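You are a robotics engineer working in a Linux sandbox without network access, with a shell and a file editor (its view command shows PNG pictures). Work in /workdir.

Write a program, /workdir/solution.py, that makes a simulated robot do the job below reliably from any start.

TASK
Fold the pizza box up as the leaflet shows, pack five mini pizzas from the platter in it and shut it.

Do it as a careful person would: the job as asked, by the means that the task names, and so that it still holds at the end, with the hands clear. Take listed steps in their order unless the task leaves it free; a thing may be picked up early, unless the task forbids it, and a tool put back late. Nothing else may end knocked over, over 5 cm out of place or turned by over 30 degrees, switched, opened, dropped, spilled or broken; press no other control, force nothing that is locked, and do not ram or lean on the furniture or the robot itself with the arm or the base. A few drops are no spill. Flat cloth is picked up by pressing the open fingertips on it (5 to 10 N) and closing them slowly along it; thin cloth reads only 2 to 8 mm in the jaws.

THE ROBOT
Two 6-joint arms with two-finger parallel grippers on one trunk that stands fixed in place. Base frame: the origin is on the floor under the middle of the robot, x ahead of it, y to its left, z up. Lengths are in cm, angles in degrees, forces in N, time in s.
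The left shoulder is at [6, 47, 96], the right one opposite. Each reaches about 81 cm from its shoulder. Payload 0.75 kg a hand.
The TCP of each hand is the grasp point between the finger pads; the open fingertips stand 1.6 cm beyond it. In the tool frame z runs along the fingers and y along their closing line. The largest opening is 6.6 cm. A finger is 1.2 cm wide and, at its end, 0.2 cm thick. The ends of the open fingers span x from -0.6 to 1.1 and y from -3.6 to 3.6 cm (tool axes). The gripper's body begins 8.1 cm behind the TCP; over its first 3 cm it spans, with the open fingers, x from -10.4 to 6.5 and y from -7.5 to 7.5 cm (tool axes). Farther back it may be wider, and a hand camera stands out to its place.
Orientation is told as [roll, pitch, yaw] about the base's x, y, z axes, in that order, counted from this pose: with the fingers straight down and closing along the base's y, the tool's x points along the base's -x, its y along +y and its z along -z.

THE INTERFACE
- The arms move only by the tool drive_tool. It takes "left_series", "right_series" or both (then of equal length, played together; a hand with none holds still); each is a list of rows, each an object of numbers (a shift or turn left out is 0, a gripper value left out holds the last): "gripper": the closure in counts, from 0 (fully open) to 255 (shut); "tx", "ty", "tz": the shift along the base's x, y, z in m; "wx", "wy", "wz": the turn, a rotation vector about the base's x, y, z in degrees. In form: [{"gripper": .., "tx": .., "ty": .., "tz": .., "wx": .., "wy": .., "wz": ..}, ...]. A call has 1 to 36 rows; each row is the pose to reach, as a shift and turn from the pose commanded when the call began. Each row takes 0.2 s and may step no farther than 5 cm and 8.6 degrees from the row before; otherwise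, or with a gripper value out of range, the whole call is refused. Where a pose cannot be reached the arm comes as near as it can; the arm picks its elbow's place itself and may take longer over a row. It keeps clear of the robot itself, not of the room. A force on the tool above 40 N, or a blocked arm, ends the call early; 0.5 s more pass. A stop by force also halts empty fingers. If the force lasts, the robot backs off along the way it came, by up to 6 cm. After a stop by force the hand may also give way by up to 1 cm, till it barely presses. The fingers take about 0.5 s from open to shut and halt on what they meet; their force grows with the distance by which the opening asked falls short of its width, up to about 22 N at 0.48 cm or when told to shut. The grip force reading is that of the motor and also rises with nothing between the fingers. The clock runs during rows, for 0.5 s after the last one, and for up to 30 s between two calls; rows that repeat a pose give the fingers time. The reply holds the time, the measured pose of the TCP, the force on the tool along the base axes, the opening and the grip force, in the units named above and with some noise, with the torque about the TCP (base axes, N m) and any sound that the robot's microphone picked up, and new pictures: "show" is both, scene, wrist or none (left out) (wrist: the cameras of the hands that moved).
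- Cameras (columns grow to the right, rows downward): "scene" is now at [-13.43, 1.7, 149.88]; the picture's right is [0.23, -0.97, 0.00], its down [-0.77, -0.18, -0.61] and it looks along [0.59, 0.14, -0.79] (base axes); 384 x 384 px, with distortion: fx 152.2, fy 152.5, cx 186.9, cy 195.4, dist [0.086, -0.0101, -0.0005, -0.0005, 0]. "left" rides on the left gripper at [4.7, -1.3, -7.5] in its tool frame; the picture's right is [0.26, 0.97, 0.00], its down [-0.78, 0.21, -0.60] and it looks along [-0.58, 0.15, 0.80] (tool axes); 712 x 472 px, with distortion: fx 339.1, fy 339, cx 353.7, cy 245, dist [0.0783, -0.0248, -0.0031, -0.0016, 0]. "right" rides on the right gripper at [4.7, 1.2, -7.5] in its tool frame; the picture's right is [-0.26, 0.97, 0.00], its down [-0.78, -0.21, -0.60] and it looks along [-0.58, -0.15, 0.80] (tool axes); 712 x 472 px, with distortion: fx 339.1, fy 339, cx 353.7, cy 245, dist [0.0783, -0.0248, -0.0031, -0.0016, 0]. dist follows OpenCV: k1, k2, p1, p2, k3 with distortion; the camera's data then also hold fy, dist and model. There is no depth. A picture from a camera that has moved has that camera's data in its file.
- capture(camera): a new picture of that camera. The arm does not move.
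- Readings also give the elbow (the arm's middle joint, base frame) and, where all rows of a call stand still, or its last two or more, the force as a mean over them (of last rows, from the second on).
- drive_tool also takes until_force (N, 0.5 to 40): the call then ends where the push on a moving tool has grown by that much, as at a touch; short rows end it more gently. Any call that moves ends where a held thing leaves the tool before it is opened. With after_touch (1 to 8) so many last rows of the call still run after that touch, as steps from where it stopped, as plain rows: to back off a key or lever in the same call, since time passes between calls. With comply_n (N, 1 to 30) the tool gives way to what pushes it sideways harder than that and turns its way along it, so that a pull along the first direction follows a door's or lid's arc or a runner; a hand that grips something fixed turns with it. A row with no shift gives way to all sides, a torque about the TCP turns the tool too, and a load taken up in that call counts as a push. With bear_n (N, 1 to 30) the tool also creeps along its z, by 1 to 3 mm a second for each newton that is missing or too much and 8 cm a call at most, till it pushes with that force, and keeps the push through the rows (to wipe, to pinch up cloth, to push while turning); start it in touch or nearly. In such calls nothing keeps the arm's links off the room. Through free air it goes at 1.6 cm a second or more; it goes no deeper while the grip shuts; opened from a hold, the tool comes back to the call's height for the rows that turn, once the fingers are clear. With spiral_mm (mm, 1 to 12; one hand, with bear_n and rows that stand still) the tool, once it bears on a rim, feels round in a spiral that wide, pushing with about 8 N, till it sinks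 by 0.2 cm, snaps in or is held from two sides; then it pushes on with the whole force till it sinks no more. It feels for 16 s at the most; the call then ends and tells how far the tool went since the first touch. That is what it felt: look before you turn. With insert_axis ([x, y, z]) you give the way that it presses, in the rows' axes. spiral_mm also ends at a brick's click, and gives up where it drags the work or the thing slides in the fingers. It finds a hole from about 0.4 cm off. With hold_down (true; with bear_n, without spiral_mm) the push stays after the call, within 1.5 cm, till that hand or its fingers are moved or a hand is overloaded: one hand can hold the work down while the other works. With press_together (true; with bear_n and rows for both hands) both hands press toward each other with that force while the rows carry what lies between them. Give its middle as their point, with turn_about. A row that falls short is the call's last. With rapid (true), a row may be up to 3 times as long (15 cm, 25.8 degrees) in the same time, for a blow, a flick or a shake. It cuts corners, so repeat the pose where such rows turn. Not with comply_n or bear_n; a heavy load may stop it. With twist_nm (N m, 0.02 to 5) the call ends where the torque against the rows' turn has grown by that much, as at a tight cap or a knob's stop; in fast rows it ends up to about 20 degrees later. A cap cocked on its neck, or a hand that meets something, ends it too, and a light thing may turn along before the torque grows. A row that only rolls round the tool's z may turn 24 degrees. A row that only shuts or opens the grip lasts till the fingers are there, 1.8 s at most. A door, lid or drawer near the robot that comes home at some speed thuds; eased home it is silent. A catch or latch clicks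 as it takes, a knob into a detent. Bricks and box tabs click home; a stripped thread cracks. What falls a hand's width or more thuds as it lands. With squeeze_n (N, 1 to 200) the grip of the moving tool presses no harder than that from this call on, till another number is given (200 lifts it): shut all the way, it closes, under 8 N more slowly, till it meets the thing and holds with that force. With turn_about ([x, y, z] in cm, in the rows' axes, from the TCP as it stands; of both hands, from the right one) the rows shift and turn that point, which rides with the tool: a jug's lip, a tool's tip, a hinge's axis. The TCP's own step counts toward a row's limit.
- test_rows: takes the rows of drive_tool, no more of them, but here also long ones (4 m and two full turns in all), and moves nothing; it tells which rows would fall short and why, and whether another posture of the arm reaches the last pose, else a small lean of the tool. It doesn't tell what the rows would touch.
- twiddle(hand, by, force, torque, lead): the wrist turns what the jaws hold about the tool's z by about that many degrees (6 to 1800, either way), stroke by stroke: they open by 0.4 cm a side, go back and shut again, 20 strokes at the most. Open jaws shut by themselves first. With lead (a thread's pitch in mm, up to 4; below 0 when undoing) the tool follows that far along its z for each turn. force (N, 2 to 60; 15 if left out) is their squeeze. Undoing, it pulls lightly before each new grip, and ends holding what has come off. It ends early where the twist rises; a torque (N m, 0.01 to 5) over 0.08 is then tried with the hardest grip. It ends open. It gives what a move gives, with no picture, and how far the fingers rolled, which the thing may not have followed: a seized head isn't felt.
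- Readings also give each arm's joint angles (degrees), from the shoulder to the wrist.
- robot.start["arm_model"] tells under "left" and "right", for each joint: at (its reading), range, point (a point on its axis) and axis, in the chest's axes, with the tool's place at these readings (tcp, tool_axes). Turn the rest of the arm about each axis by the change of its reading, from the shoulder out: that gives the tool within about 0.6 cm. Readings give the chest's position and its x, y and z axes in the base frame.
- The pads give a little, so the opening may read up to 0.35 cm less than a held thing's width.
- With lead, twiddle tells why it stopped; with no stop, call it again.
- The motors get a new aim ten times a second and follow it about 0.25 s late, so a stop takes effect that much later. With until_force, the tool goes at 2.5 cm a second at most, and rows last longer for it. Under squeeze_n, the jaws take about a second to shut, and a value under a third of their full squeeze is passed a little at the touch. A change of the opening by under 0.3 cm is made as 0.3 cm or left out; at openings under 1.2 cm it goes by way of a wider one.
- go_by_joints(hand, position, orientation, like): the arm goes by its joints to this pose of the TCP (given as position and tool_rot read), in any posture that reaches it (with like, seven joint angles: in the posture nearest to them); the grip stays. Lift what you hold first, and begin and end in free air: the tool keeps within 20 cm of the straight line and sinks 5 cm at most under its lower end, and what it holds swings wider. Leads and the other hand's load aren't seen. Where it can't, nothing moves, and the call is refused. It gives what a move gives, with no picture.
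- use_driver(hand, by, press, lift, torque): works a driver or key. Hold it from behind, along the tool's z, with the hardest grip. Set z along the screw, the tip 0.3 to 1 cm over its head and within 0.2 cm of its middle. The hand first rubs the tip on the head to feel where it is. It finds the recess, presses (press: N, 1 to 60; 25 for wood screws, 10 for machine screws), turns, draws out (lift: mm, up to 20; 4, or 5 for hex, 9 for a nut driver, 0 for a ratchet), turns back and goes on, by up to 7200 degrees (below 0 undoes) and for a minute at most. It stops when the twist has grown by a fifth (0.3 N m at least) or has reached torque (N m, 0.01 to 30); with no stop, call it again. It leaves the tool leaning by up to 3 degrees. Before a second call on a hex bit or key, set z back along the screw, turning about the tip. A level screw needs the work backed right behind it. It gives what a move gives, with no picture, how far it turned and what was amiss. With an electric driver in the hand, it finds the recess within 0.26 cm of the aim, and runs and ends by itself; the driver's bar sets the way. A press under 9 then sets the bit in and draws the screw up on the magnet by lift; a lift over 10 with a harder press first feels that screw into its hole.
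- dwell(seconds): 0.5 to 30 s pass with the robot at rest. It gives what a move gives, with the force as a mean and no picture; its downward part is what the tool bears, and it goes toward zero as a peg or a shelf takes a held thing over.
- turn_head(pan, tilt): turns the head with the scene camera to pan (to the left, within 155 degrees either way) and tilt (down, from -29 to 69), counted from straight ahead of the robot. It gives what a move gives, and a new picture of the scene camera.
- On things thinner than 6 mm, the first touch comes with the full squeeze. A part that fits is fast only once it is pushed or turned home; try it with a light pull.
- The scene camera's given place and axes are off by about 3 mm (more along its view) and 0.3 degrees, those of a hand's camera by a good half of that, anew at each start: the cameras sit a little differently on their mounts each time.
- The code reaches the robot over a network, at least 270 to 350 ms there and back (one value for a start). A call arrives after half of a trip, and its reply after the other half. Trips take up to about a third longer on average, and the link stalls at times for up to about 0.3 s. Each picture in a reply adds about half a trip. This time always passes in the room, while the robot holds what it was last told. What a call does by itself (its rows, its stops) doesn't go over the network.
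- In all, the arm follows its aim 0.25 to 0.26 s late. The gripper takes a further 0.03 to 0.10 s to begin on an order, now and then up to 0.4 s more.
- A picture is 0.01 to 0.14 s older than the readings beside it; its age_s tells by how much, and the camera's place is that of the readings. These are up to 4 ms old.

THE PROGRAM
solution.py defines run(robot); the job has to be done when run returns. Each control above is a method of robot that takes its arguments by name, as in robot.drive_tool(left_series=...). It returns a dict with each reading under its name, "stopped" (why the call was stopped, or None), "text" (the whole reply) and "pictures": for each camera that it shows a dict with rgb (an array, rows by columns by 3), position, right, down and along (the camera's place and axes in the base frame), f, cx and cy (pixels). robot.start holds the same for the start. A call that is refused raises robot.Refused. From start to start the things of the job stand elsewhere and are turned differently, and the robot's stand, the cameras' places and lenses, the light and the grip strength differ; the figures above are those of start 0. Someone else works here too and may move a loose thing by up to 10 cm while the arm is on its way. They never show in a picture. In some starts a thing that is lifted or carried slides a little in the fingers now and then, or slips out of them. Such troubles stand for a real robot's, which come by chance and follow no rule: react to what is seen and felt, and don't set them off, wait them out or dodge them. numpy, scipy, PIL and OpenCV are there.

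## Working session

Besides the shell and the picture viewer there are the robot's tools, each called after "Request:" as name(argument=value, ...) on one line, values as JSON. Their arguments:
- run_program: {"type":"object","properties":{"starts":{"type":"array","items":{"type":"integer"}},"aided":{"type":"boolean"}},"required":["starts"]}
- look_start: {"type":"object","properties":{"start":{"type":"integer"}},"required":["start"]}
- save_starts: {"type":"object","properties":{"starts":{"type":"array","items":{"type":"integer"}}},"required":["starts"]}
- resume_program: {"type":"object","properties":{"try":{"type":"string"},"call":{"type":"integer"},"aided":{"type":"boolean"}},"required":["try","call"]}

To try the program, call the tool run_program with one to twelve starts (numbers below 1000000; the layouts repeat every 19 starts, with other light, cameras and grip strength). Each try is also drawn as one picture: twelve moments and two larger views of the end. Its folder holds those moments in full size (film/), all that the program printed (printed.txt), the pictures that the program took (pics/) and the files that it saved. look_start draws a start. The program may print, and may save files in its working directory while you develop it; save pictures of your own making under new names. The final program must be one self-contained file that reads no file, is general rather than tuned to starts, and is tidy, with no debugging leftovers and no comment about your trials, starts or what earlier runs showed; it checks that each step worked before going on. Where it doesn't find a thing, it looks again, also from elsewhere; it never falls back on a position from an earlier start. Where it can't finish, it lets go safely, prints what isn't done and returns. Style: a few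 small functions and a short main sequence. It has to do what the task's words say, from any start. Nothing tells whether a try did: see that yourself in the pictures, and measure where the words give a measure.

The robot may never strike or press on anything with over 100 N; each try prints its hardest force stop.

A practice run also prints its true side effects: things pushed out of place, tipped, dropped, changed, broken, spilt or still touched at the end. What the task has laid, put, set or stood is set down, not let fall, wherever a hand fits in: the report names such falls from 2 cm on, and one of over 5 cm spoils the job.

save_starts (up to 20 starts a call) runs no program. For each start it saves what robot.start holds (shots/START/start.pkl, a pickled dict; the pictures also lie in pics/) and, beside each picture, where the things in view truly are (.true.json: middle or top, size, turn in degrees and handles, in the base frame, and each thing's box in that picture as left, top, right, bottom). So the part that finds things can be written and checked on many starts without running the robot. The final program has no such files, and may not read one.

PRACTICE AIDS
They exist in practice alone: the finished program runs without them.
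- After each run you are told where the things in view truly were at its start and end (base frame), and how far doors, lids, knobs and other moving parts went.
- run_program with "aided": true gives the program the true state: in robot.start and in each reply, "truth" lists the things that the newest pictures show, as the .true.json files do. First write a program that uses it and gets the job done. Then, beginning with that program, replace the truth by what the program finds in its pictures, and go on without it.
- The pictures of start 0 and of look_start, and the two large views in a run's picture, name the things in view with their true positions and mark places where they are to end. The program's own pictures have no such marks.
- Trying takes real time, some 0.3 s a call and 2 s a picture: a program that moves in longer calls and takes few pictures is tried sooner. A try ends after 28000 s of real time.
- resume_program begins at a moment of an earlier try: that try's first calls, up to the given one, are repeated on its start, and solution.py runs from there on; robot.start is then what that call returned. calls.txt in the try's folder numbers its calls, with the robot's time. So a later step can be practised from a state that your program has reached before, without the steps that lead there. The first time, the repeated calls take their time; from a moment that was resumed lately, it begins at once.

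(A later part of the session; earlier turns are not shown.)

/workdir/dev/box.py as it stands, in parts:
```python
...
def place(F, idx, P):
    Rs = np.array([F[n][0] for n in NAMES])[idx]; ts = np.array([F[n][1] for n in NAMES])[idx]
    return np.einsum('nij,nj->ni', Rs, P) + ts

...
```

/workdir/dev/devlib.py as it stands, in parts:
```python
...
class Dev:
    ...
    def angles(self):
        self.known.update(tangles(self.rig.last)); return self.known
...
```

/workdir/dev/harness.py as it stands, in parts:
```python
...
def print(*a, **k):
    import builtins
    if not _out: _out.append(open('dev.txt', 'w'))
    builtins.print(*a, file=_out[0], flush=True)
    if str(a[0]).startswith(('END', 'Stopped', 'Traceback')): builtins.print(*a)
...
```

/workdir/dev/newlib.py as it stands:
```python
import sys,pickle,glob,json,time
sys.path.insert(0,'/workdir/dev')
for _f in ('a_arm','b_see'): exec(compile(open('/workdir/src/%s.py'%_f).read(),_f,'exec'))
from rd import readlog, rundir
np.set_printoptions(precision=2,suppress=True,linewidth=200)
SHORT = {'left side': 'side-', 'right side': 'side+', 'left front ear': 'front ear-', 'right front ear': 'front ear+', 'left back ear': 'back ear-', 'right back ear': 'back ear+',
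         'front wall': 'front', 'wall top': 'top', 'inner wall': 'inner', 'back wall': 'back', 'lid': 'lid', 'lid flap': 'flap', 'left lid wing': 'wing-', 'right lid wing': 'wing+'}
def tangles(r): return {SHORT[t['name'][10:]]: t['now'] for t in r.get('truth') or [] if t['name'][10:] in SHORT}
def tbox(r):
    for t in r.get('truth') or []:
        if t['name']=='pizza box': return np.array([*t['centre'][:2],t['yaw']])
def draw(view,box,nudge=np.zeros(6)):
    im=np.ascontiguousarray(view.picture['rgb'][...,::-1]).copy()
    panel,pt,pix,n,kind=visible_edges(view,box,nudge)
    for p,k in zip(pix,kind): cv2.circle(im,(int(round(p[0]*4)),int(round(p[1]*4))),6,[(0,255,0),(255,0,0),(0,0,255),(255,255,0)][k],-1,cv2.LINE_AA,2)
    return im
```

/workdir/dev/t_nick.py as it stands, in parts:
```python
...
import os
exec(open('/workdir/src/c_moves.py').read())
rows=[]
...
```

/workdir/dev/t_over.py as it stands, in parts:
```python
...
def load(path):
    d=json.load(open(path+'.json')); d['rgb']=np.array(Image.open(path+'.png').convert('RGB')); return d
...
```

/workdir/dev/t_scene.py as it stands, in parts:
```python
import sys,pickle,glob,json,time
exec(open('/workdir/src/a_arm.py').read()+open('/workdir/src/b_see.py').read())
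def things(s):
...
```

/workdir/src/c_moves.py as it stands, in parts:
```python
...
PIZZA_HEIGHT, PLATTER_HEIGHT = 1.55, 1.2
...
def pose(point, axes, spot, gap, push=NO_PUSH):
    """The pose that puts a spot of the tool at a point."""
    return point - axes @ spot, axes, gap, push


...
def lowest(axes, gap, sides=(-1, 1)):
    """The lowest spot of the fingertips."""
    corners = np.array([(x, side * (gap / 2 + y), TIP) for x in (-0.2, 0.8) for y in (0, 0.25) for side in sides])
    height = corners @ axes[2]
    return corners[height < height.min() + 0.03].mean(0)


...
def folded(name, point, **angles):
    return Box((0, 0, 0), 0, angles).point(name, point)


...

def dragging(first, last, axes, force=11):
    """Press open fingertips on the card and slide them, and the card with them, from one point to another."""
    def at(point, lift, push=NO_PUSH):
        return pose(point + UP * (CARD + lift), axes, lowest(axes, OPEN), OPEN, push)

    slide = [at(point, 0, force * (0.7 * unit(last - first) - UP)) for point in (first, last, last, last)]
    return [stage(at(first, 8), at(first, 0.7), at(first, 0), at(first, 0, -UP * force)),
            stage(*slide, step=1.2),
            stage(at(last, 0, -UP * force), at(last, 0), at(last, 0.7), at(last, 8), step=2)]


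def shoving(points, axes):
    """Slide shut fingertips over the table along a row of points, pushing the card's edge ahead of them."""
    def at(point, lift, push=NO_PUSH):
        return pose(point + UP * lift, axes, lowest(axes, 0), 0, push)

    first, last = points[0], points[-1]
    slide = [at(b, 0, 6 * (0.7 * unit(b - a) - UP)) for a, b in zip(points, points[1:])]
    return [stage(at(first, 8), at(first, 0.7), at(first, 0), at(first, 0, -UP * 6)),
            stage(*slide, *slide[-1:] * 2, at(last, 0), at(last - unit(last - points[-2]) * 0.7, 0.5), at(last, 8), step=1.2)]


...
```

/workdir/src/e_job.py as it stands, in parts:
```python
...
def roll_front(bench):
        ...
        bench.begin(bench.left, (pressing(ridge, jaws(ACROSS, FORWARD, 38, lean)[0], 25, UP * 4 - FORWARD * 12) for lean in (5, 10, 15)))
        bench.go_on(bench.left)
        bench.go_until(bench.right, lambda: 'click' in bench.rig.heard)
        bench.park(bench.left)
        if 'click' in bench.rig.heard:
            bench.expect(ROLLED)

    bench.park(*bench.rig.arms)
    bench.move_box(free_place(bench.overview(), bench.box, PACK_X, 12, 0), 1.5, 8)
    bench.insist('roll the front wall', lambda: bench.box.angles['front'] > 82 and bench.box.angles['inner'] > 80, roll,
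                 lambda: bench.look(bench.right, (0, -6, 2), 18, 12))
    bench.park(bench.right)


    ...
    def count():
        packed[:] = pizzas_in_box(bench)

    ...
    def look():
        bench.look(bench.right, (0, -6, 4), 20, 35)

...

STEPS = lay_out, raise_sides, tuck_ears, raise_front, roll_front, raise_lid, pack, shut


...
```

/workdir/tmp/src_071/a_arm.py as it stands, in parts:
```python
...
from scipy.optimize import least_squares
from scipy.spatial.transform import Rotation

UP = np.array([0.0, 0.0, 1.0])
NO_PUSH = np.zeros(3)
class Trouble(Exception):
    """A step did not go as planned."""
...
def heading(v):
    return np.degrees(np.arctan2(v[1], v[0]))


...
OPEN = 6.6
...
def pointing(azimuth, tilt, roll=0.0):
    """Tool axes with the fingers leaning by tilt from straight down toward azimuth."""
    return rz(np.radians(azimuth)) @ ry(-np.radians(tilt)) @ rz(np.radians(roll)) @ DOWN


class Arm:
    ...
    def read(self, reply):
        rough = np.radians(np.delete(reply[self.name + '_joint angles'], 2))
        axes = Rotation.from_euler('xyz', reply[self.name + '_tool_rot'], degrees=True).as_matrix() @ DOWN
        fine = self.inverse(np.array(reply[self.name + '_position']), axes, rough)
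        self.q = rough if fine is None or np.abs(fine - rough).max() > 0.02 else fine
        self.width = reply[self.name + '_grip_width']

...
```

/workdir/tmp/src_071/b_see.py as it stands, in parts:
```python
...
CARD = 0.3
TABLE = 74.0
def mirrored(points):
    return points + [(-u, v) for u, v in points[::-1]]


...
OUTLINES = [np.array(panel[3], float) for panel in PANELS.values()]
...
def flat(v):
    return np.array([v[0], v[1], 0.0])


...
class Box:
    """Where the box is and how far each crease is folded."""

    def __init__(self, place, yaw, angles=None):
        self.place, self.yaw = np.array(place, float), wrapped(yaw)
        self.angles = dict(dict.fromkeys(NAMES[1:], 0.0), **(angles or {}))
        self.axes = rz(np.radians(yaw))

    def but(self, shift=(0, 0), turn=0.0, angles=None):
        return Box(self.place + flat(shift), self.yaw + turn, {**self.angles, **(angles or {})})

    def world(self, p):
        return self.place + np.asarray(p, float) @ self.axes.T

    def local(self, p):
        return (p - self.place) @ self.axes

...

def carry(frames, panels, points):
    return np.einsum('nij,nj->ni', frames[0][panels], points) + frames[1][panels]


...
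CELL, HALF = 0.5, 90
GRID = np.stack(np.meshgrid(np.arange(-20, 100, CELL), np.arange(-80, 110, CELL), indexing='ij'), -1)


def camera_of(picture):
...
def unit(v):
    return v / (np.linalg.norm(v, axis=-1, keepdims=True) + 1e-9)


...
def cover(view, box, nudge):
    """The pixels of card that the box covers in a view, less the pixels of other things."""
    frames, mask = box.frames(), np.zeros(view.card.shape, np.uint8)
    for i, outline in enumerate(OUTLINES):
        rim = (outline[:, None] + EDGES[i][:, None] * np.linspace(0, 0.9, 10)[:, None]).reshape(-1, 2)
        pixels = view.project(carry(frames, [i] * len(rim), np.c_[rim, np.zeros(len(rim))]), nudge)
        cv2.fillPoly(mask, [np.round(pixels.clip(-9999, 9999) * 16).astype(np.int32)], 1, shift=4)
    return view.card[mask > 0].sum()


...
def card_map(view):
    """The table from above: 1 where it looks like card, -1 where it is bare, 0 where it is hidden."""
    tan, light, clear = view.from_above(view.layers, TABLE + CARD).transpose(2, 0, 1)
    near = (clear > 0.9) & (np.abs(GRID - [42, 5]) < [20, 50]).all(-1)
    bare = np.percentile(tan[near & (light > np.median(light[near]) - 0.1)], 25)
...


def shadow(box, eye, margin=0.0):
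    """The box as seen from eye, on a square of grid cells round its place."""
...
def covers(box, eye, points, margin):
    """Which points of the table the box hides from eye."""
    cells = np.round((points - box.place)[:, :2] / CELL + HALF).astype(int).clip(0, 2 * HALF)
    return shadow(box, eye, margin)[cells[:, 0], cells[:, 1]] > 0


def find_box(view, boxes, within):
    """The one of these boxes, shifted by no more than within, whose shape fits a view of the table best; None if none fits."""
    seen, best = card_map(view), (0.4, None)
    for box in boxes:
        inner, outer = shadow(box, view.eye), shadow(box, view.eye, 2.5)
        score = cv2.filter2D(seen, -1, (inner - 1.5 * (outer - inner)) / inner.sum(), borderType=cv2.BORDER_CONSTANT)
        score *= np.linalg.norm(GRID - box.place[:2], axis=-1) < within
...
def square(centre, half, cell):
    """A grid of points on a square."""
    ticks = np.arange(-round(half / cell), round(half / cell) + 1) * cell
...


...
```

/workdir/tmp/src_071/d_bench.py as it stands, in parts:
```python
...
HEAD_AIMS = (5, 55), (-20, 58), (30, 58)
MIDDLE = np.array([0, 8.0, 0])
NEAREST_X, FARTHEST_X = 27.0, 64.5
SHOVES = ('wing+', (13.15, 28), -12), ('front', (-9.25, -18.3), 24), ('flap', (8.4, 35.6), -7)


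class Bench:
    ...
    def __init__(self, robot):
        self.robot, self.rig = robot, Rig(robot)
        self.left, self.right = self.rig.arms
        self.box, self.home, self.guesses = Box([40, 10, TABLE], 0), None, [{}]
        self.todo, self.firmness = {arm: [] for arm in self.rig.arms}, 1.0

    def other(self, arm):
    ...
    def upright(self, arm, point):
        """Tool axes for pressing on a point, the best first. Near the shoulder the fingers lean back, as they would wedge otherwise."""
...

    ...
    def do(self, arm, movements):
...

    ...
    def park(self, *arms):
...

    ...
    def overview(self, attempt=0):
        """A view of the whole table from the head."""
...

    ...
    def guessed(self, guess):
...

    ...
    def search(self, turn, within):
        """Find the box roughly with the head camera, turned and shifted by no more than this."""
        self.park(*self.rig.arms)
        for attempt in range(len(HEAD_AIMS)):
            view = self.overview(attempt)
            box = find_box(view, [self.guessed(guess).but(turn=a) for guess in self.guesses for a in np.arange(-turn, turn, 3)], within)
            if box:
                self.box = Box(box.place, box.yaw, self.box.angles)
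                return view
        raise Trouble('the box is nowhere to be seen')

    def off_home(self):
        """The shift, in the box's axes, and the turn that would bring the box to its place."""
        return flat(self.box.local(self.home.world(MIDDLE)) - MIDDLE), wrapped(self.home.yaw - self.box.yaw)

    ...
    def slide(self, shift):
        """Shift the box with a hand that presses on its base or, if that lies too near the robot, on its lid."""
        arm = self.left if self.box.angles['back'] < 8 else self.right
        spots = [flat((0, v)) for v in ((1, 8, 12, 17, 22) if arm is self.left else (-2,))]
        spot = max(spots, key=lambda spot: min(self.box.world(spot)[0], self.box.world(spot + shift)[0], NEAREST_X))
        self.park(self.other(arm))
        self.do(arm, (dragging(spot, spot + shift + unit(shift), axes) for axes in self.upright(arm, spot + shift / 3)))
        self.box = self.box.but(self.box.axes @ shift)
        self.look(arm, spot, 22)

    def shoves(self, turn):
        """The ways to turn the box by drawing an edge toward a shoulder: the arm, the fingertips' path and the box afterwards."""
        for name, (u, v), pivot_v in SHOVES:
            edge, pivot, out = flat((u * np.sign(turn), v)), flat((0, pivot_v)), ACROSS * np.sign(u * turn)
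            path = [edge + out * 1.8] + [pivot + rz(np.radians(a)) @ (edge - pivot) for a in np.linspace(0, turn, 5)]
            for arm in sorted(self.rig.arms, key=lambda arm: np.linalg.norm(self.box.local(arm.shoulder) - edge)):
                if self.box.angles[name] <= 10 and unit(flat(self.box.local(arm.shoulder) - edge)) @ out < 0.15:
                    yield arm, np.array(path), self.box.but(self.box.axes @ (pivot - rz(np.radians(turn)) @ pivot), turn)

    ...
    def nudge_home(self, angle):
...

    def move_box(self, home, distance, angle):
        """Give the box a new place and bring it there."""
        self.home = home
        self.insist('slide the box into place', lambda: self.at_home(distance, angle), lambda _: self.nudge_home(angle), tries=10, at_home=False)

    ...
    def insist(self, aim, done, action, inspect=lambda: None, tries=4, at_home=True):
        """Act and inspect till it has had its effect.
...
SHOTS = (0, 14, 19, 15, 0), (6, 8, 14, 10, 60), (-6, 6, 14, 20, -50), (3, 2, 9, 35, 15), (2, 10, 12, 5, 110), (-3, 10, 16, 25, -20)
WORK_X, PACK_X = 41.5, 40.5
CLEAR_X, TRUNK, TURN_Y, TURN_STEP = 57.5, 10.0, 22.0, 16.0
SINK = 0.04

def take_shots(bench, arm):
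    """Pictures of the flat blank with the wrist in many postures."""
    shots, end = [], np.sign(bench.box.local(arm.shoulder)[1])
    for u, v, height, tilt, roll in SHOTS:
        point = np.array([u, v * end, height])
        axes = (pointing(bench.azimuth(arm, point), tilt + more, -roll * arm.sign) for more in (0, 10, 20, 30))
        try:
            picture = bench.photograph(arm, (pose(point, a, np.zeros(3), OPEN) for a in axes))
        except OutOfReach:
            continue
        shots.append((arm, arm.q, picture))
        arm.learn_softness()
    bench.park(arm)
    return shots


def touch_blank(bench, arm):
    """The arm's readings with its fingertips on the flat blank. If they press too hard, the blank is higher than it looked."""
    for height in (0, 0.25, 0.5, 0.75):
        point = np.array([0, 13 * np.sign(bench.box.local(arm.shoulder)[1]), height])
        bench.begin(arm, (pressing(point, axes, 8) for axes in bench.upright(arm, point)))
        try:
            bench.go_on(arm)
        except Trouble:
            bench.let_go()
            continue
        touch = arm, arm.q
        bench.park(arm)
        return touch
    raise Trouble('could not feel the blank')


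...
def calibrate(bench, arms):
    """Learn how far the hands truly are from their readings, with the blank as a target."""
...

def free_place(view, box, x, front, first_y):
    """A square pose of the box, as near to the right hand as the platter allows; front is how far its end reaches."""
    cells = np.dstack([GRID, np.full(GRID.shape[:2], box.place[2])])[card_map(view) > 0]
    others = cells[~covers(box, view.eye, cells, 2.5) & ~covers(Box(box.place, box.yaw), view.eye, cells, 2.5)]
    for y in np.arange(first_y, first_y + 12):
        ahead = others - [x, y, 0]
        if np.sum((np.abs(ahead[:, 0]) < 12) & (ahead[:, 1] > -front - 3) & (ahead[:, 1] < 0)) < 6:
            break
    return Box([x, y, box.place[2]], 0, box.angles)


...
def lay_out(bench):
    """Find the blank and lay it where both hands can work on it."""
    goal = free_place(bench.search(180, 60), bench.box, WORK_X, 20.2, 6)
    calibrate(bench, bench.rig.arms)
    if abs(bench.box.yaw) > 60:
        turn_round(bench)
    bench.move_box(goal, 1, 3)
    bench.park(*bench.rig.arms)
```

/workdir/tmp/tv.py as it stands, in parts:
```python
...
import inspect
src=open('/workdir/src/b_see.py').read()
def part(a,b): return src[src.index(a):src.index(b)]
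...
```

View /tmp/m.png

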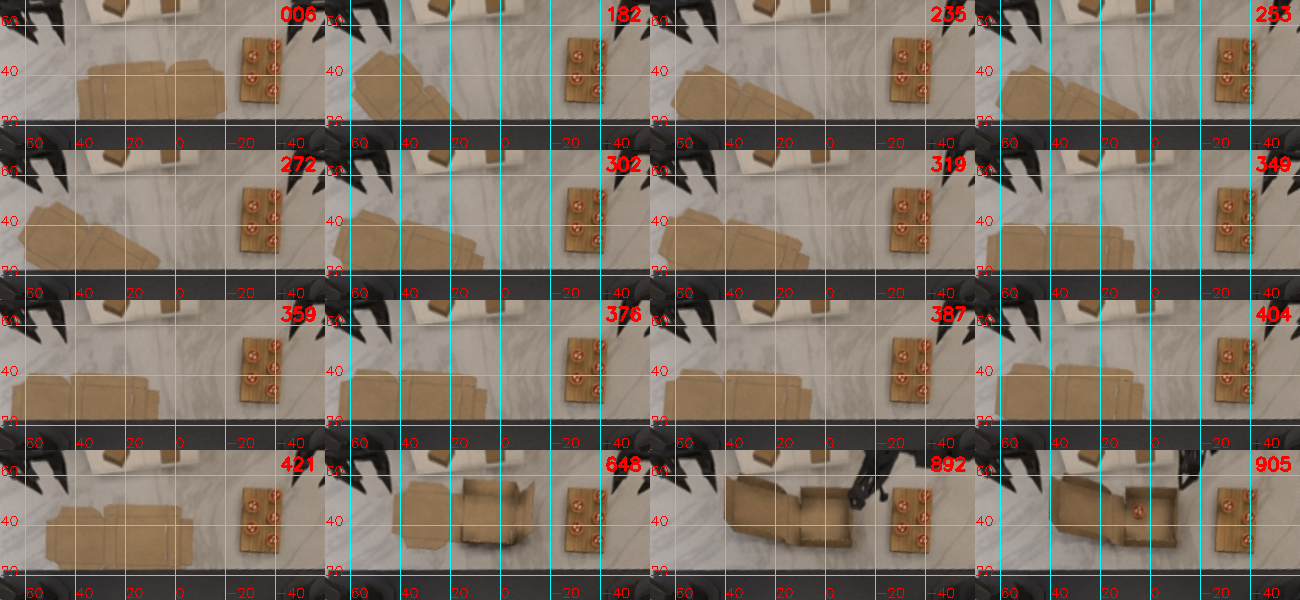

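```bash
cd /workdir; sed -n 335,392p runs/071_start102/calls.txt | cut -c1-220; cat dev/t_drag.py; cd dev; python3 t_drag.py 070_start26 | cut -c1-200 | tail -30
```

```text
335 873.5 s drive_tool
336 876.2 s drive_tool
337 878.0 s drive_tool
338 881.1 s drive_tool
339 882.3 s drive_tool
340 883.6 s turn_head
341 886.7 s drive_tool
342 887.7 s drive_tool
343 890.5 s drive_tool
344 893.0 s drive_tool
345 896.2 s drive_tool
346 902.1 s drive_tool
347 904.6 s drive_tool
348 906.8 s drive_tool
349 907.8 s drive_tool
350 909.8 s drive_tool
351 910.9 s drive_tool
352 913.6 s drive_tool
353 914.6 s drive_tool
354 917.1 s drive_tool
355 918.9 s drive_tool
356 921.9 s drive_tool
357 923.3 s turn_head
358 926.1 s drive_tool
359 927.1 s drive_tool
360 929.9 s drive_tool
361 932.3 s drive_tool
362 935.5 s drive_tool
363 940.7 s drive_tool
364 943.2 s drive_tool
365 945.6 s drive_tool
366 946.7 s drive_tool
367 948.6 s drive_tool
368 949.6 s drive_tool
369 952.3 s drive_tool
370 953.4 s drive_tool
371 955.8 s drive_tool
372 957.6 s drive_tool
373 961.1 s drive_tool
374 962.4 s turn_head
375 965.5 s drive_tool
376 966.5 s drive_tool
377 969.5 s drive_tool
378 972.3 s drive_tool
379 975.6 s drive_tool
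380 979.2 s drive_tool
381 981.6 s drive_tool
382 983.7 s drive_tool
383 984.7 s drive_tool
384 986.9 s drive_tool
385 990.1 s drive_tool
386 992.5 s drive_tool
387 994.9 s drive_tool
388 997.0 s drive_tool
389 998.0 s drive_tool
390 1001.0 s drive_tool
391 1005.4 s drive_tool
392 1008.4 s drive_tool
from newlib import *
import os
for d in sys.argv[1:]:
    L=readlog(d,False); sts=sorted(glob.glob(rundir(d)+'/st_*.pkl')); k=0
    for i,e in enumerate(L[:215]):
        rows=e['kw'].get('left_series')
        if not rows or i<38 or rows[-1]['gripper']>1: continue
        S=pickle.load(open(([s for s in sts if int(s[-7:-4])<e['n']] or sts)[-1],'rb')); z0=S['boxes'][0][0][2]
        def st(r):
            arm=Arm('left',r); arm.error=S['arms'][0]['error']; p,R=arm.pose(arm.q); T=np.array([p+R@np.array([0.3,s*3.3,TIP]) for s in (-1,1)])
            return T.mean(0)[:2],T[:,2]-z0,np.array(r['left_ft_force'])
        a,b=st(L[i-1]['rep']),st(e['rep'])
        if a[1].min()<0.7 and abs(rows[-1]['tz'])<0.03:
            s=np.array([rows[-1]['tx'],rows[-1]['ty']]); rad=a[0]-[6,47]
            print(d[9:],e['n'],'at',a[0].round(0),'r %.0f dot %.2f'%(np.linalg.norm(rad),unit(rad)@unit(s)),'cmd',(s*100).round(0),'z',a[1],'F',a[2].round(0),'->',(b[0]-a[0]).round(0),b[1],b[2].round(0),'STOP' if e['rep']['stopped'] else '')
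26 40 at [30. 18.] r 38 dot -0.32 cmd [10. 15.] z [0.45 0.43] F [ 0. -2.  8.] -> [ 9. 14.] [0.36 0.38] [-4. -6. 11.] 
26 53 at [32. 19.] r 38 dot -0.84 cmd [-6.  1.] z [0.43 0.44] F [ 2. -1. 10.] -> [-4.  1.] [0.48 0.44] [ 8. -4. 14.] 
26 59 at [27. 27.] r 29 dot 0.33 cmd [10.  5.] z [0.45 0.41] F [ 1. -2. 14.] -> [9. 5.] [0.38 0.37] [-7. -1.  7.] 
26 70 at [32. 18.] r 39 dot -0.43 cmd [-8. -2.] z [0.41 0.4 ] F [ 0. -1. 11.] -> [-6. -2.] [0.48 0.47] [ 9. -0. 14.] 
26 81 at [35. 15.] r 43 dot -0.20 cmd [-9. -5.] z [0.39 0.37] F [ 1. -1. 12.] -> [-7. -4.] [0.45 0.44] [ 9.  2. 14.] 
26 92 at [34. 18.] r 40 dot -0.08 cmd [-8. -6.] z [0.4  0.41] F [-2.  3. 14.] -> [-6. -5.] [0.48 0.45] [ 3.  7. 12.] 
26 118 at [27. 37.] r 23 dot 0.77 cmd [8. 2.] z [0.42 0.38] F [ 0.  0. 13.] -> [7. 2.] [0.37 0.36] [-8. -0.  8.] 
26 124 at [28. 36.] r 25 dot 0.48 cmd [  1. -14.] z [0.4  0.43] F [ 1.  0. 11.] -> [  1. -13.] [0.49 0.46] [-4.  7.  7.] 
26 130 at [30. 29.] r 29 dot -0.80 cmd [-2.  7.] z [0.42 0.39] F [-1. -0. 12.] -> [-2.  6.] [0.37 0.37] [ 6. -8. 14.] 
26 141 at [27. 41.] r 22 dot 0.81 cmd [  7. -10.] z [0.41 0.4 ] F [-0.  0. 10.] -> [ 7. -9.] [0.42 0.39] [-6.  4.  6.] 
26 152 at [27. 39.] r 22 dot 0.97 cmd [10. -1.] z [0.42 0.42] F [ 1. -0. 14.] -> [10. -1.] [0.4  0.41] [-6.  1.  4.] 
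26 163 at [28. 47.] r 22 dot 0.99 cmd [13.  2.] z [0.39 0.38] F [1. 1. 7.] -> [12.  2.] [0.31 0.33] [-6. -0.  4.] 
26 174 at [26. 51.] r 21 dot 0.85 cmd [15. -6.] z [0.38 0.37] F [-0. -0.  9.] -> [15. -5.] [0.35 0.34] [-5. -0.  3.] 
26 191 at [28. 46.] r 22 dot 0.94 cmd [13. -5.] z [0.4 0.4] F [2. 1. 8.] -> [12. -5.] [0.33 0.31] [-8.  2.  6.] 
26 197 at [29. 29.] r 29 dot 0.77 cmd [  4. -17.] z [0.44 0.44] F [ 2. -2. 10.] -> [  4. -16.] [0.46 0.44] [-4. 10. 10.] 
26 208 at [28. 21.] r 34 dot 0.99 cmd [ 15. -14.] z [0.41 0.41] F [-0.  0. 17.] -> [ 14. -14.] [0.31 0.3 ] [-10.  11.  14.] 
```

```bash
cd /workdir/runs/071_start102; python3 - <<'E'
import glob,cv2,json,numpy as np
fs=[f for f in sorted(glob.glob('pics/*_left.png')) if 350<=int(f[5:8])<=420]
print([ (f[5:8],np.round(json.load(open(f[:-4]+'.json'))['position']).tolist()) for f in fs])
ims=[]
for f in fs[:12]:
    im=cv2.resize(cv2.imread(f),(356,236)); cv2.putText(im,f[5:8],(5,20),0,0.7,(0,0,255),2); ims.append(im)
cv2.imwrite('/tmp/m.png',np.vstack([np.hstack(ims[i:i+4]) for i in range(0,12,4)]))
E
grep -n turn_head calls.txt | tr '\n' ' '
```

```text
[('351', [18.0, 34.0, 102.0]), ('353', [12.0, 30.0, 108.0]), ('355', [21.0, 40.0, 108.0]), ('361', [11.0, 40.0, 102.0]), ('368', [27.0, 34.0, 99.0]), ('370', [23.0, 29.0, 106.0]), ('372', [29.0, 41.0, 107.0]), ('378', [19.0, 33.0, 102.0]), ('380', [13.0, 29.0, 108.0]), ('382', [22.0, 40.0, 108.0]), ('389', [13.0, 39.0, 101.0]), ('396', [28.0, 27.0, 99.0]), ('398', [23.0, 23.0, 106.0]), ('400', [31.0, 33.0, 107.0]), ('406', [20.0, 34.0, 101.0]), ('413', [29.0, 18.0, 100.0]), ('415', [24.0, 15.0, 106.0]), ('417', [33.0, 24.0, 107.0])]
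5:5 9.3 s turn_head 144:144 416.2 s turn_head 193:193 545.3 s turn_head 210:210 583.3 s turn_head 228:228 622.4 s turn_head 256:256 693.0 s turn_head 273:273 729.5 s turn_head 302:302 803.2 s turn_head 312:312 823.0 s turn_head 329:329 862.7 s turn_head 340:340 883.6 s turn_head 357:357 923.3 s turn_head 374:374 962.4 s turn_head 592:592 1605.7 s turn_head 829:829 2345.5 s turn_head 842:842 2376.4 s turn_head 855:855 2407.1 s turn_head 871:871 2443.2 s turn_head 887:887 2478.3 s turn_head 
```

View /tmp/m.png

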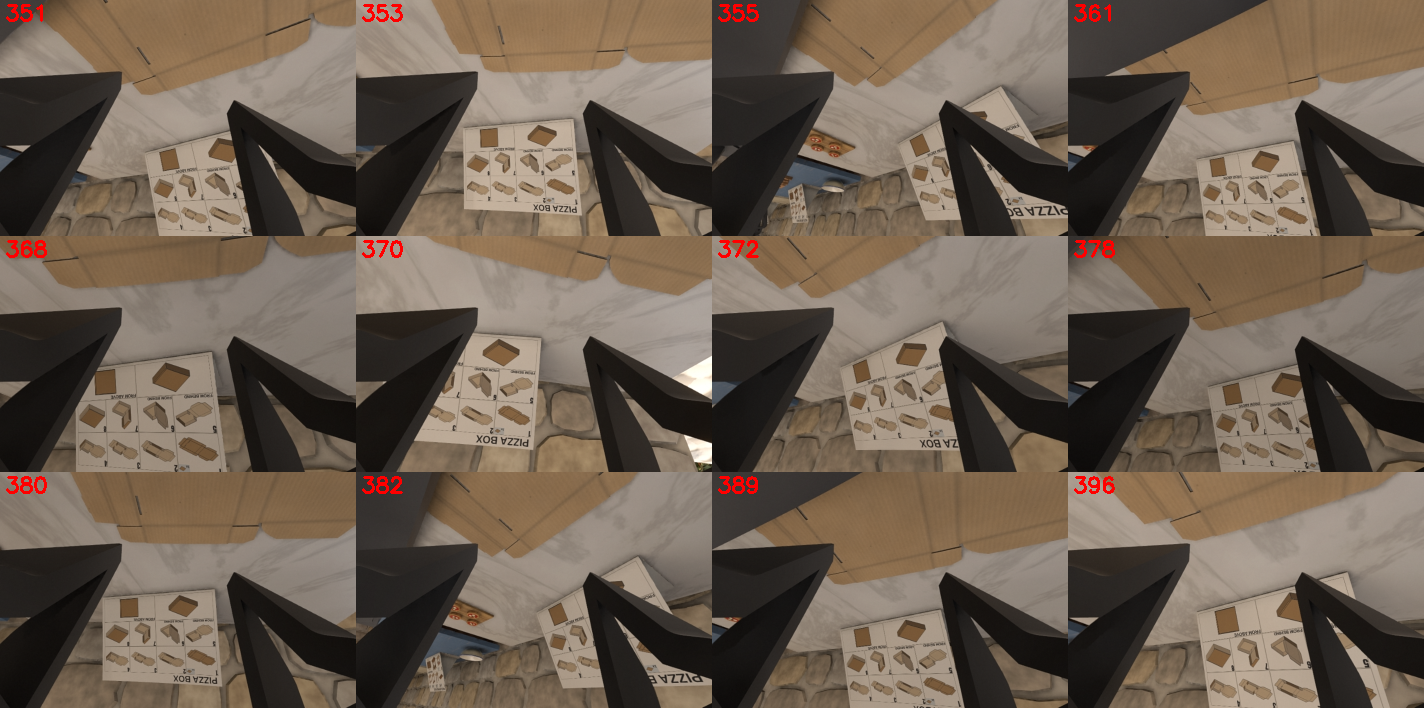

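```bash
cd /workdir; python3 - <<'E'
def edit(p, *pairs):
    s=open(p).read()
    for a,b in pairs:
        assert s.count(a)==1,(p,a,s.count(a))
        s=s.replace(a,b)
    open(p,'w').write(s)
edit('src/b_see.py',
('''    """Where the box is and how far each crease is folded."""
''','''    """Where the box is and how far each crease is folded."""
    outlines = OUTLINES
'''),
("        return Box(self.place + flat(shift)","        return type(self)(self.place + flat(shift)"),
('''def carry(frames, panels, points):''','''class Platter(Box):
    """Where the platter is: a shape of one panel, with v along its length."""
    half = np.array([7.8, 12.5, 0])
    outlines = [np.array(mirrored([(half[0], -half[1]), (half[0], half[1])]))]

    def points(self, share=1.0):
        """Points all over it, or over so much of its middle."""
        return self.world(square((0, 0), 1, 0.05).reshape(-1, 2) @ np.eye(2, 3) * self.half * share)


def carry(frames, panels, points):'''),
('''    for i, outline in enumerate(OUTLINES):
        corners = carry(''','''    for i, outline in enumerate(box.outlines):
        corners = carry('''),
('''GRID = np.stack(np.meshgrid(np.arange(-20, 100, CELL), np.arange(-80, 110, CELL), indexing='ij'), -1)
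''','''GRID = np.stack(np.meshgrid(np.arange(-20, 100, CELL), np.arange(-80, 110, CELL), indexing='ij'), -1)
CELLS = GRID @ np.eye(2, 3) + UP * TABLE
'''),
('''    cells = np.round((points - box.place)[:, :2] / CELL + HALF).astype(int).clip(0, 2 * HALF)
    return shadow(box, eye, margin)[cells[:, 0], cells[:, 1]] > 0


def find_box(view, boxes, within):
    """The one of these boxes, shifted by no more than within, whose shape fits a view of the table best; None if none fits."""
    seen, best = card_map(view), (0.4, None)
    for box in boxes:
        inner, outer = shadow(box, view.eye), shadow(box, view.eye, 2.5)
''','''    cells = np.round((points - box.place)[..., :2] / CELL + HALF).astype(int).clip(0, 2 * HALF)
    return shadow(box, eye, margin)[cells[..., 0], cells[..., 1]] > 0


def crowds(box, platter):
    """Whether the platter lies in the box's place, or close to it."""
    return covers(box, box.place + UP * 999, platter.points(), 1.5).any()


def find_shape(seen, eye, boxes, within, least):
    """The one of these shapes, shifted by no more than within, that fits a map of the table best; None if none fits well enough."""
    best = least, None
    for box in boxes:
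        inner, outer = shadow(box, eye), shadow(box, eye, 2.5)
'''))
edit('src/c_moves.py',
('''def shoving(points, axes):
    """Slide shut fingertips over the table along a row of points, pushing the card's edge ahead of them."""
    def at(point, lift, push=NO_PUSH):
        return pose(point + UP * lift, axes, lowest(axes, 0), 0, push)
''','''def shoving(points, axes, gap=0.0, force=6):
    """Slide the fingertips along a row of points, pushing an edge ahead of them; force is how hard they bear on the table."""
    def at(point, lift, push=NO_PUSH):
        return pose(point + UP * lift, axes, lowest(axes, gap), gap, push)
'''),
("at(b, 0, 6 * (0.7","at(b, 0, force * (0.7"),
("at(first, 0), at(first, 0, -UP * 6))","at(first, 0), at(first, 0, -UP * force))"),
("def dragging(first, last, axes, force=11):","def dragging(first, last, axes, force):"))
edit('src/d_bench.py',
("NEAREST_X, FARTHEST_X = 27.0, 64.5\n","NEAREST_X, FARTHEST_X = 27.0, 64.5\nDRAG_FORCE = 11\n"),
('''        self.todo, self.firmness = {arm: [] for arm in self.rig.arms}, 1.0
''','''        self.platter = self.platter_home = None
        self.todo, self.firmness, self.drag_force = {arm: [] for arm in self.rig.arms}, 1.0, DRAG_FORCE
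'''),
('''            box = find_box(view, [self.guessed(guess).but(turn=a) for guess in self.guesses for a in np.arange(-turn, turn, 3)], within)
''','''            shapes = [self.guessed(guess).but(turn=a) for guess in self.guesses for a in np.arange(-turn, turn, 3)]
            box = find_shape(card_map(view), view.eye, shapes, within, 0.4)
'''),
('''    def off_home(self):''','''    def find_platter(self):
        """Find the platter with the head camera; gives the places where the table is free for it."""
        self.park(*self.rig.arms)
        for attempt in range(len(HEAD_AIMS)):
            view = self.overview(attempt)
            seen = card_map(view) * ~covers(self.box, view.eye, CELLS, 1)
            self.platter = find_shape(seen, view.eye, [Platter([50, -12, TABLE + 0.5], a) for a in range(0, 180, 3)], 32, 1.0)
            if self.platter:
                return CELLS[(seen < 0) | covers(self.platter, view.eye, CELLS, 2.5)]
        raise Trouble('the platter is nowhere to be seen')

    def off_home(self):'''),
('''        """Shift the box with a hand that presses on its base or, if that lies too near the robot, on its lid."""
''','''        """Shift the box with a hand that presses on its base or, if that lies too near the robot, on its lid.

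        If the box stays behind, the next slide presses harder.
        """
'''),
('''        self.do(arm, (dragging(spot, spot + shift + unit(shift), axes) for axes in self.upright(arm, spot + shift / 3)))
        self.box = self.box.but(self.box.axes @ shift)
        self.look(arm, spot, 22)
''','''        self.do(arm, (dragging(spot, spot + shift + unit(shift), axes, self.drag_force) for axes in self.upright(arm, spot + shift / 3)))
        self.box, self.drag_force = self.box.but(self.box.axes @ shift), min(self.drag_force + 5, 21)
        self.look(arm, spot, 22)
        self.drag_force = DRAG_FORCE

    def push(self, arm, face, shift):
        """Push a thing straight on with the open fingertips, at a point of its face; both are given in the base frame."""
        path = self.box.local(np.array([face - unit(shift) * 2, face + shift]))
        self.do(arm, (shoving(path, pointing(heading(shift) - self.box.yaw, tilt), OPEN, 0) for tilt in (20, 30, 42, 50)))
'''),
('''                if self.box.angles[name] <= 10 and unit(''','''                if arm.error.any() and self.box.angles[name] <= 10 and unit('''),
("lambda _: self.nudge_home(angle), tries=10,","lambda _: self.nudge_home(angle), tries=16,"),
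('''WORK_X, PACK_X = 41.5, 40.5
''','''WORK_X, PACK_X, TIGHT_PLACE, TIGHT_TURN = 41.5, 40.5, (39.5, 10.3), 8
'''),
('''def take_shots(bench, arm):
    """Pictures of the flat blank with the wrist in many postures."""
    shots, end = [], np.sign(bench.box.local(arm.shoulder)[1])
''','''def handy_end(bench, arm):
    """The end of the blank, as the sign of v, that lies toward an arm; the other one if the blank is close to its shoulder."""
    shoulder = flat(bench.box.local(arm.shoulder))
    return np.sign(shoulder[1]) * np.sign(np.linalg.norm(shoulder) - 35)


def take_shots(bench, arm):
    """Pictures of the flat blank with the wrist in many postures."""
    shots, end = [], handy_end(bench, arm)
'''),
("13 * np.sign(bench.box.local(arm.shoulder)[1])","13 * handy_end(bench, arm)"),
('''def free_place(view, box, x, front, first_y):
    """A square pose of the box, as near to the right hand as the platter allows; front is how far its end reaches."""
    cells = np.dstack([GRID, np.full(GRID.shape[:2], box.place[2])])[card_map(view) > 0]
    others = cells[~covers(box, view.eye, cells, 2.5) & ~covers(Box(box.place, box.yaw), view.eye, cells, 2.5)]
    for y in np.arange(first_y, first_y + 12):
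        ahead = others - [x, y, 0]
        if np.sum((np.abs(ahead[:, 0]) < 12) & (ahead[:, 1] > -front - 3) & (ahead[:, 1] < 0)) < 6:
            break
    return Box([x, y, box.place[2]], 0, box.angles)
''','''def free_place(view, box):
    """A square pose of the blank, as near to the right hand as the platter allows; None if that is not near enough."""
    others = CELLS[(card_map(view) > 0) & ~covers(box, view.eye, CELLS, 2.5)]
    for y in range(6, 18):
        ahead = others - [WORK_X, y, 0]
        if np.sum((np.abs(ahead[:, 0]) < 12) & (ahead[:, 1] > -23.2) & (ahead[:, 1] < 0)) < 6:
            return Box([WORK_X, y, TABLE], 0)
    return None


def platter_aside(bench, goal):
    """Push the platter out of the blank's goal: square to one of its edges, and no farther than the table bears it."""
    def fits(platter):
        return not crowds(goal, platter) and free.query(flat(UP) + platter.points(0.5) * [1, 1, 0])[0].max() < 1

    def push(_):
        platter = bench.platter
        ways = [(edge, platter.axes @ unit(edge) * distance) for distance in np.arange(1, 26, 0.5)
                for edge in np.vstack([np.diag(Platter.half)[:2], -np.diag(Platter.half)[:2]])]
        edge, shift = next(((edge, shift) for edge, shift in ways if fits(platter.but(shift))), (None, None))
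        if shift is None:
            raise Trouble('no room for the platter')
        bench.push(bench.left, flat(platter.world(-edge)) + UP * (bench.box.place[2] + 0.2), shift)

    free = KDTree(bench.find_platter() * [1, 1, 0])
    bench.platter_home = bench.platter
    bench.insist('push the platter aside', lambda: not crowds(goal.but((-1.5, 1.5)), bench.platter), push, bench.find_platter, at_home=False)


def make_room(bench):
    """With the left hand alone, clear a tight place and draw the blank into it. The blank is turned no more than it has to be."""
    goal = Box([*TIGHT_PLACE, TABLE], np.clip(bench.box.yaw, -TIGHT_TURN, TIGHT_TURN))
    calibrate(bench, [bench.left])
    platter_aside(bench, goal)
    bench.move_box(goal.but((-2, 7)), 8, 4)
    bench.move_box(goal, 3, 6)
    bench.park(bench.left)
    return goal
'''),
('''    goal = free_place(bench.search(180, 60), bench.box, WORK_X, 20.2, 6)
''','''    goal = free_place(bench.search(180, 60), bench.box) or make_room(bench)
'''))
edit('src/a_arm.py',("from scipy.spatial.transform","from scipy.spatial import KDTree\nfrom scipy.spatial.transform"))
edit('src/e_job.py',
('''    bench.move_box(free_place(bench.overview(), bench.box, PACK_X, 12, 0), 1.5, 8)
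''','''    bench.move_box(bench.home.but((PACK_X - bench.home.place[0], -6)), 1.5, 8)
'''),
('''STEPS = lay_out, raise_sides, tuck_ears, raise_front, roll_front, raise_lid, pack, shut
''','''def tidy_up(bench):
    """If the platter was pushed aside, push the shut box out of its place and draw it back."""
    def push_box(_):
        way = bench.box.axes[:, 1]
        shift = way * next((d for d in range(1, 30) if not crowds(bench.box.but(way * d), home)), 30) + way
        bench.push(bench.right, bench.box.world([0, -10.3, 2.5]), shift)
        bench.box = bench.box.but(shift)

    def draw_platter(attempt):
        first, last = (flat(bench.box.local(p.place)) + UP * (PLATTER_HEIGHT - CARD) for p in (bench.platter, home))
        bench.do(bench.right, (dragging(first, last + unit(last - first), axes, 14 + 2 * attempt) for axes in bench.upright(bench.right, first)))

    home = bench.platter_home
    if home:
        bench.insist('push the box aside', lambda: not crowds(bench.box, home), push_box, lambda: bench.search(30, 10), at_home=False)
        bench.find_platter()
        bench.insist('draw the platter back', lambda: np.linalg.norm(bench.platter.place - home.place) < 2.5, draw_platter,
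                     bench.find_platter, at_home=False)


STEPS = lay_out, raise_sides, tuck_ears, raise_front, roll_front, raise_lid, pack, shut, tidy_up
'''))
E
sed -i 's/free.query(flat(UP) + platter.points(0.5) \* \[1, 1, 0\])/free.query(platter.points(0.5)[:, :2])/; s/free = KDTree(bench.find_platter() \* \[1, 1, 0\])/free = KDTree(bench.find_platter())/; s/return CELLS\[(seen < 0) | covers/return GRID[(seen < 0) | covers/' src/d_bench.py
grep -n "find_box\|free_place" dev/harness.py dev/logrobot.py; cat dev/harness.py
```

```text
# ================================================================ DEV HARNESS
import pickle, traceback, sys
np.set_printoptions(precision=2, suppress=True, linewidth=200)
SHORT = {'left side': 'side-', 'right side': 'side+', 'left front ear': 'front ear-', 'right front ear': 'front ear+', 'left back ear': 'back ear-', 'right back ear': 'back ear+',
         'front wall': 'front', 'wall top': 'top', 'inner wall': 'inner', 'back wall': 'back', 'lid': 'lid', 'lid flap': 'flap', 'left lid wing': 'wing-', 'right lid wing': 'wing+'}
def _ab(n): return n.replace('front ear', 'fe').replace('back ear', 'be')
_plain_run = run
_out = []
def print(*a, **k):
    import builtins
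    if not _out: _out.append(open('dev.txt', 'w'))
    builtins.print(*a, file=_out[0], flush=True)
    if str(a[0]).startswith(('END', 'Stopped', 'Traceback')): builtins.print(*a)
def run(robot):
    log = Log(robot, LIMIT); base = RESUME[1] if RESUME else 0; last = {}
    put0 = log.put
    def put(name, kw, rep):
        last['rep'] = rep; put0(name, kw, rep)
        if rep.get('stopped') or 'heard' in rep.get('text', '') or 'out of reach' in rep.get('text', ''):
            print('  #%d %s' % (base + log.n - 1, rep.get('stopped') or ''), *[l[:120] for l in rep['text'].split('\n') if 'heard' in l or 'out of reach' in l])
    log.put = put
    def truth():
        T = last['rep'].get('truth') or []
        b = [np.array([*t['centre'][:2], t['yaw']]) for t in T if t['name'] == 'pizza box']
        return (b[0] if b else None), {SHORT[t['name'][10:]]: t['now'] for t in T if t['name'][10:] in SHORT}
    def state(bench):
        return dict(arms=[dict(vars(a)) for a in bench.rig.arms], heard=bench.rig.heard, todo=[bench.todo[a] for a in bench.rig.arms],
                    boxes=[b and (b.place, b.yaw, b.angles) for b in (bench.box, bench.home)], guesses=bench.guesses, step=last.get('step'),
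                    more={k: v for k, v in vars(bench).items() if k not in ('robot', 'rig', 'left', 'right', 'box', 'home', 'guesses', 'todo')})
    def save(bench): pickle.dump(state(bench), open('st_%03d.pkl' % (base + log.n - 1), 'wb'))
    def show(bench, what):
        b, a = truth(); box = bench.box
        err = '' if b is None else 'err %.2f %.2f %.1f' % (*(box.place[:2] - b[:2]), wrapped(box.yaw - b[2]))
        pairs = ['%s %.0f/%s' % (_ab(n), v, '%.0f' % a[n] if n in a else '?') for n, v in box.angles.items()
                 if n in last.get('unsure', ()) or abs(v - a.get(n, v)) > 4]
        print('#%d %.0fs %s (%.1f %.1f %.0f) %s %s | %s' % (base + log.n - 1, last.get('clock', 0), what, *box.place[:2], box.yaw, err, last.get('fit', ''), ' '.join(pairs)), flush=True)
        last['fit'] = ''
    def caller(): return [f.name for f in traceback.extract_stack()[:-2] if f.name not in ('<lambda>', 'insist')][-1]
    look0, search0, track0, insist0, calib0, fit0 = Bench.look, Bench.search, track, Bench.insist, calibrate, fit_arms
    def look(self, *a, **k):
        last['unsure'] = [n for g in self.guesses for n in g]
        log.note = dict(look=state(self), args=(a[0].name, a[1:]))
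        try: return look0(self, *a, **k)
        finally: last['clock'] = last['rep'].get('clock', 0); show(self, caller()); save(self)
    def search(self, *a, **k):
        try: return search0(self, *a, **k)
        finally: show(self, 'search')
    def tracked(*a, **k):
        f = track0(*a, **k); last['fit'] = last.get('fit', '') + '[%d %.2f]' % (f.count, f.agreement); return f
    def calib(bench, arms):
        try: calib0(bench, arms)
        finally:
            show(bench, 'calibrated z %.2f' % bench.box.place[2]); save(bench)
            for a in arms: print('   ', a.name, np.degrees(a.error[:6]), a.error[6:9], np.degrees(a.error[9:]), a.softness[:, 1:3].ravel())
    def fitted(arms, sights, touches, box):
        before = [round(float((p + R @ lowest(R, 0))[2] - last['bench'].box.place[2] - CARD), 2) for p, R in (a.pose(q) for a, q in touches)]
        r = fit0(arms, sights, touches, box); print('    misfit', ' '.join('%s%.1f' % (s[0].name[0], m) for s, m in zip(sights + touches, r[1])), before); return r
    Bench.look, Bench.search = look, search; globals().update(track=tracked, calibrate=calib, fit_arms=fitted)
    init0 = Bench.__init__
    def init(self, robot):
        init0(self, robot); last['bench'] = self
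        if RESUME:
            s = pickle.load(open(RESUME[0] + '/st_%03d.pkl' % RESUME[1], 'rb'))
            for a, d, t in zip(self.rig.arms, s['arms'], s['todo']): vars(a).update(d); self.todo[a] = t
            self.box, self.home = [b and Box(*b) for b in s['boxes']]; self.guesses, self.rig.heard = s['guesses'], s['heard']; vars(self).update(s['more'])
    Bench.__init__ = init
    names = [s.__name__ for s in STEPS]
    first = names.index(RESUME[2]) if RESUME else 0
    def wrap(step):
        def go(bench):
            last['step'] = step.__name__; save(bench); print('== %s at #%d' % (step.__name__, base + log.n - 1), flush=True); step(bench)
        go.__name__ = step.__name__; return go
    globals()['STEPS'] = [wrap(s) for s in STEPS[first:names.index(UNTIL) + 1 if UNTIL else None]]
    try: _plain_run(log)
    except Exception: print(traceback.format_exc())
    r = log.capture(camera='scene'); b, a = truth()
    print('END', b, ' '.join('%s %.0f' % (_ab(n), v) for n, v in a.items()))
    if globals().get('LOOK_AWAY'): robot.turn_head(pan=150, tilt=-20)
```

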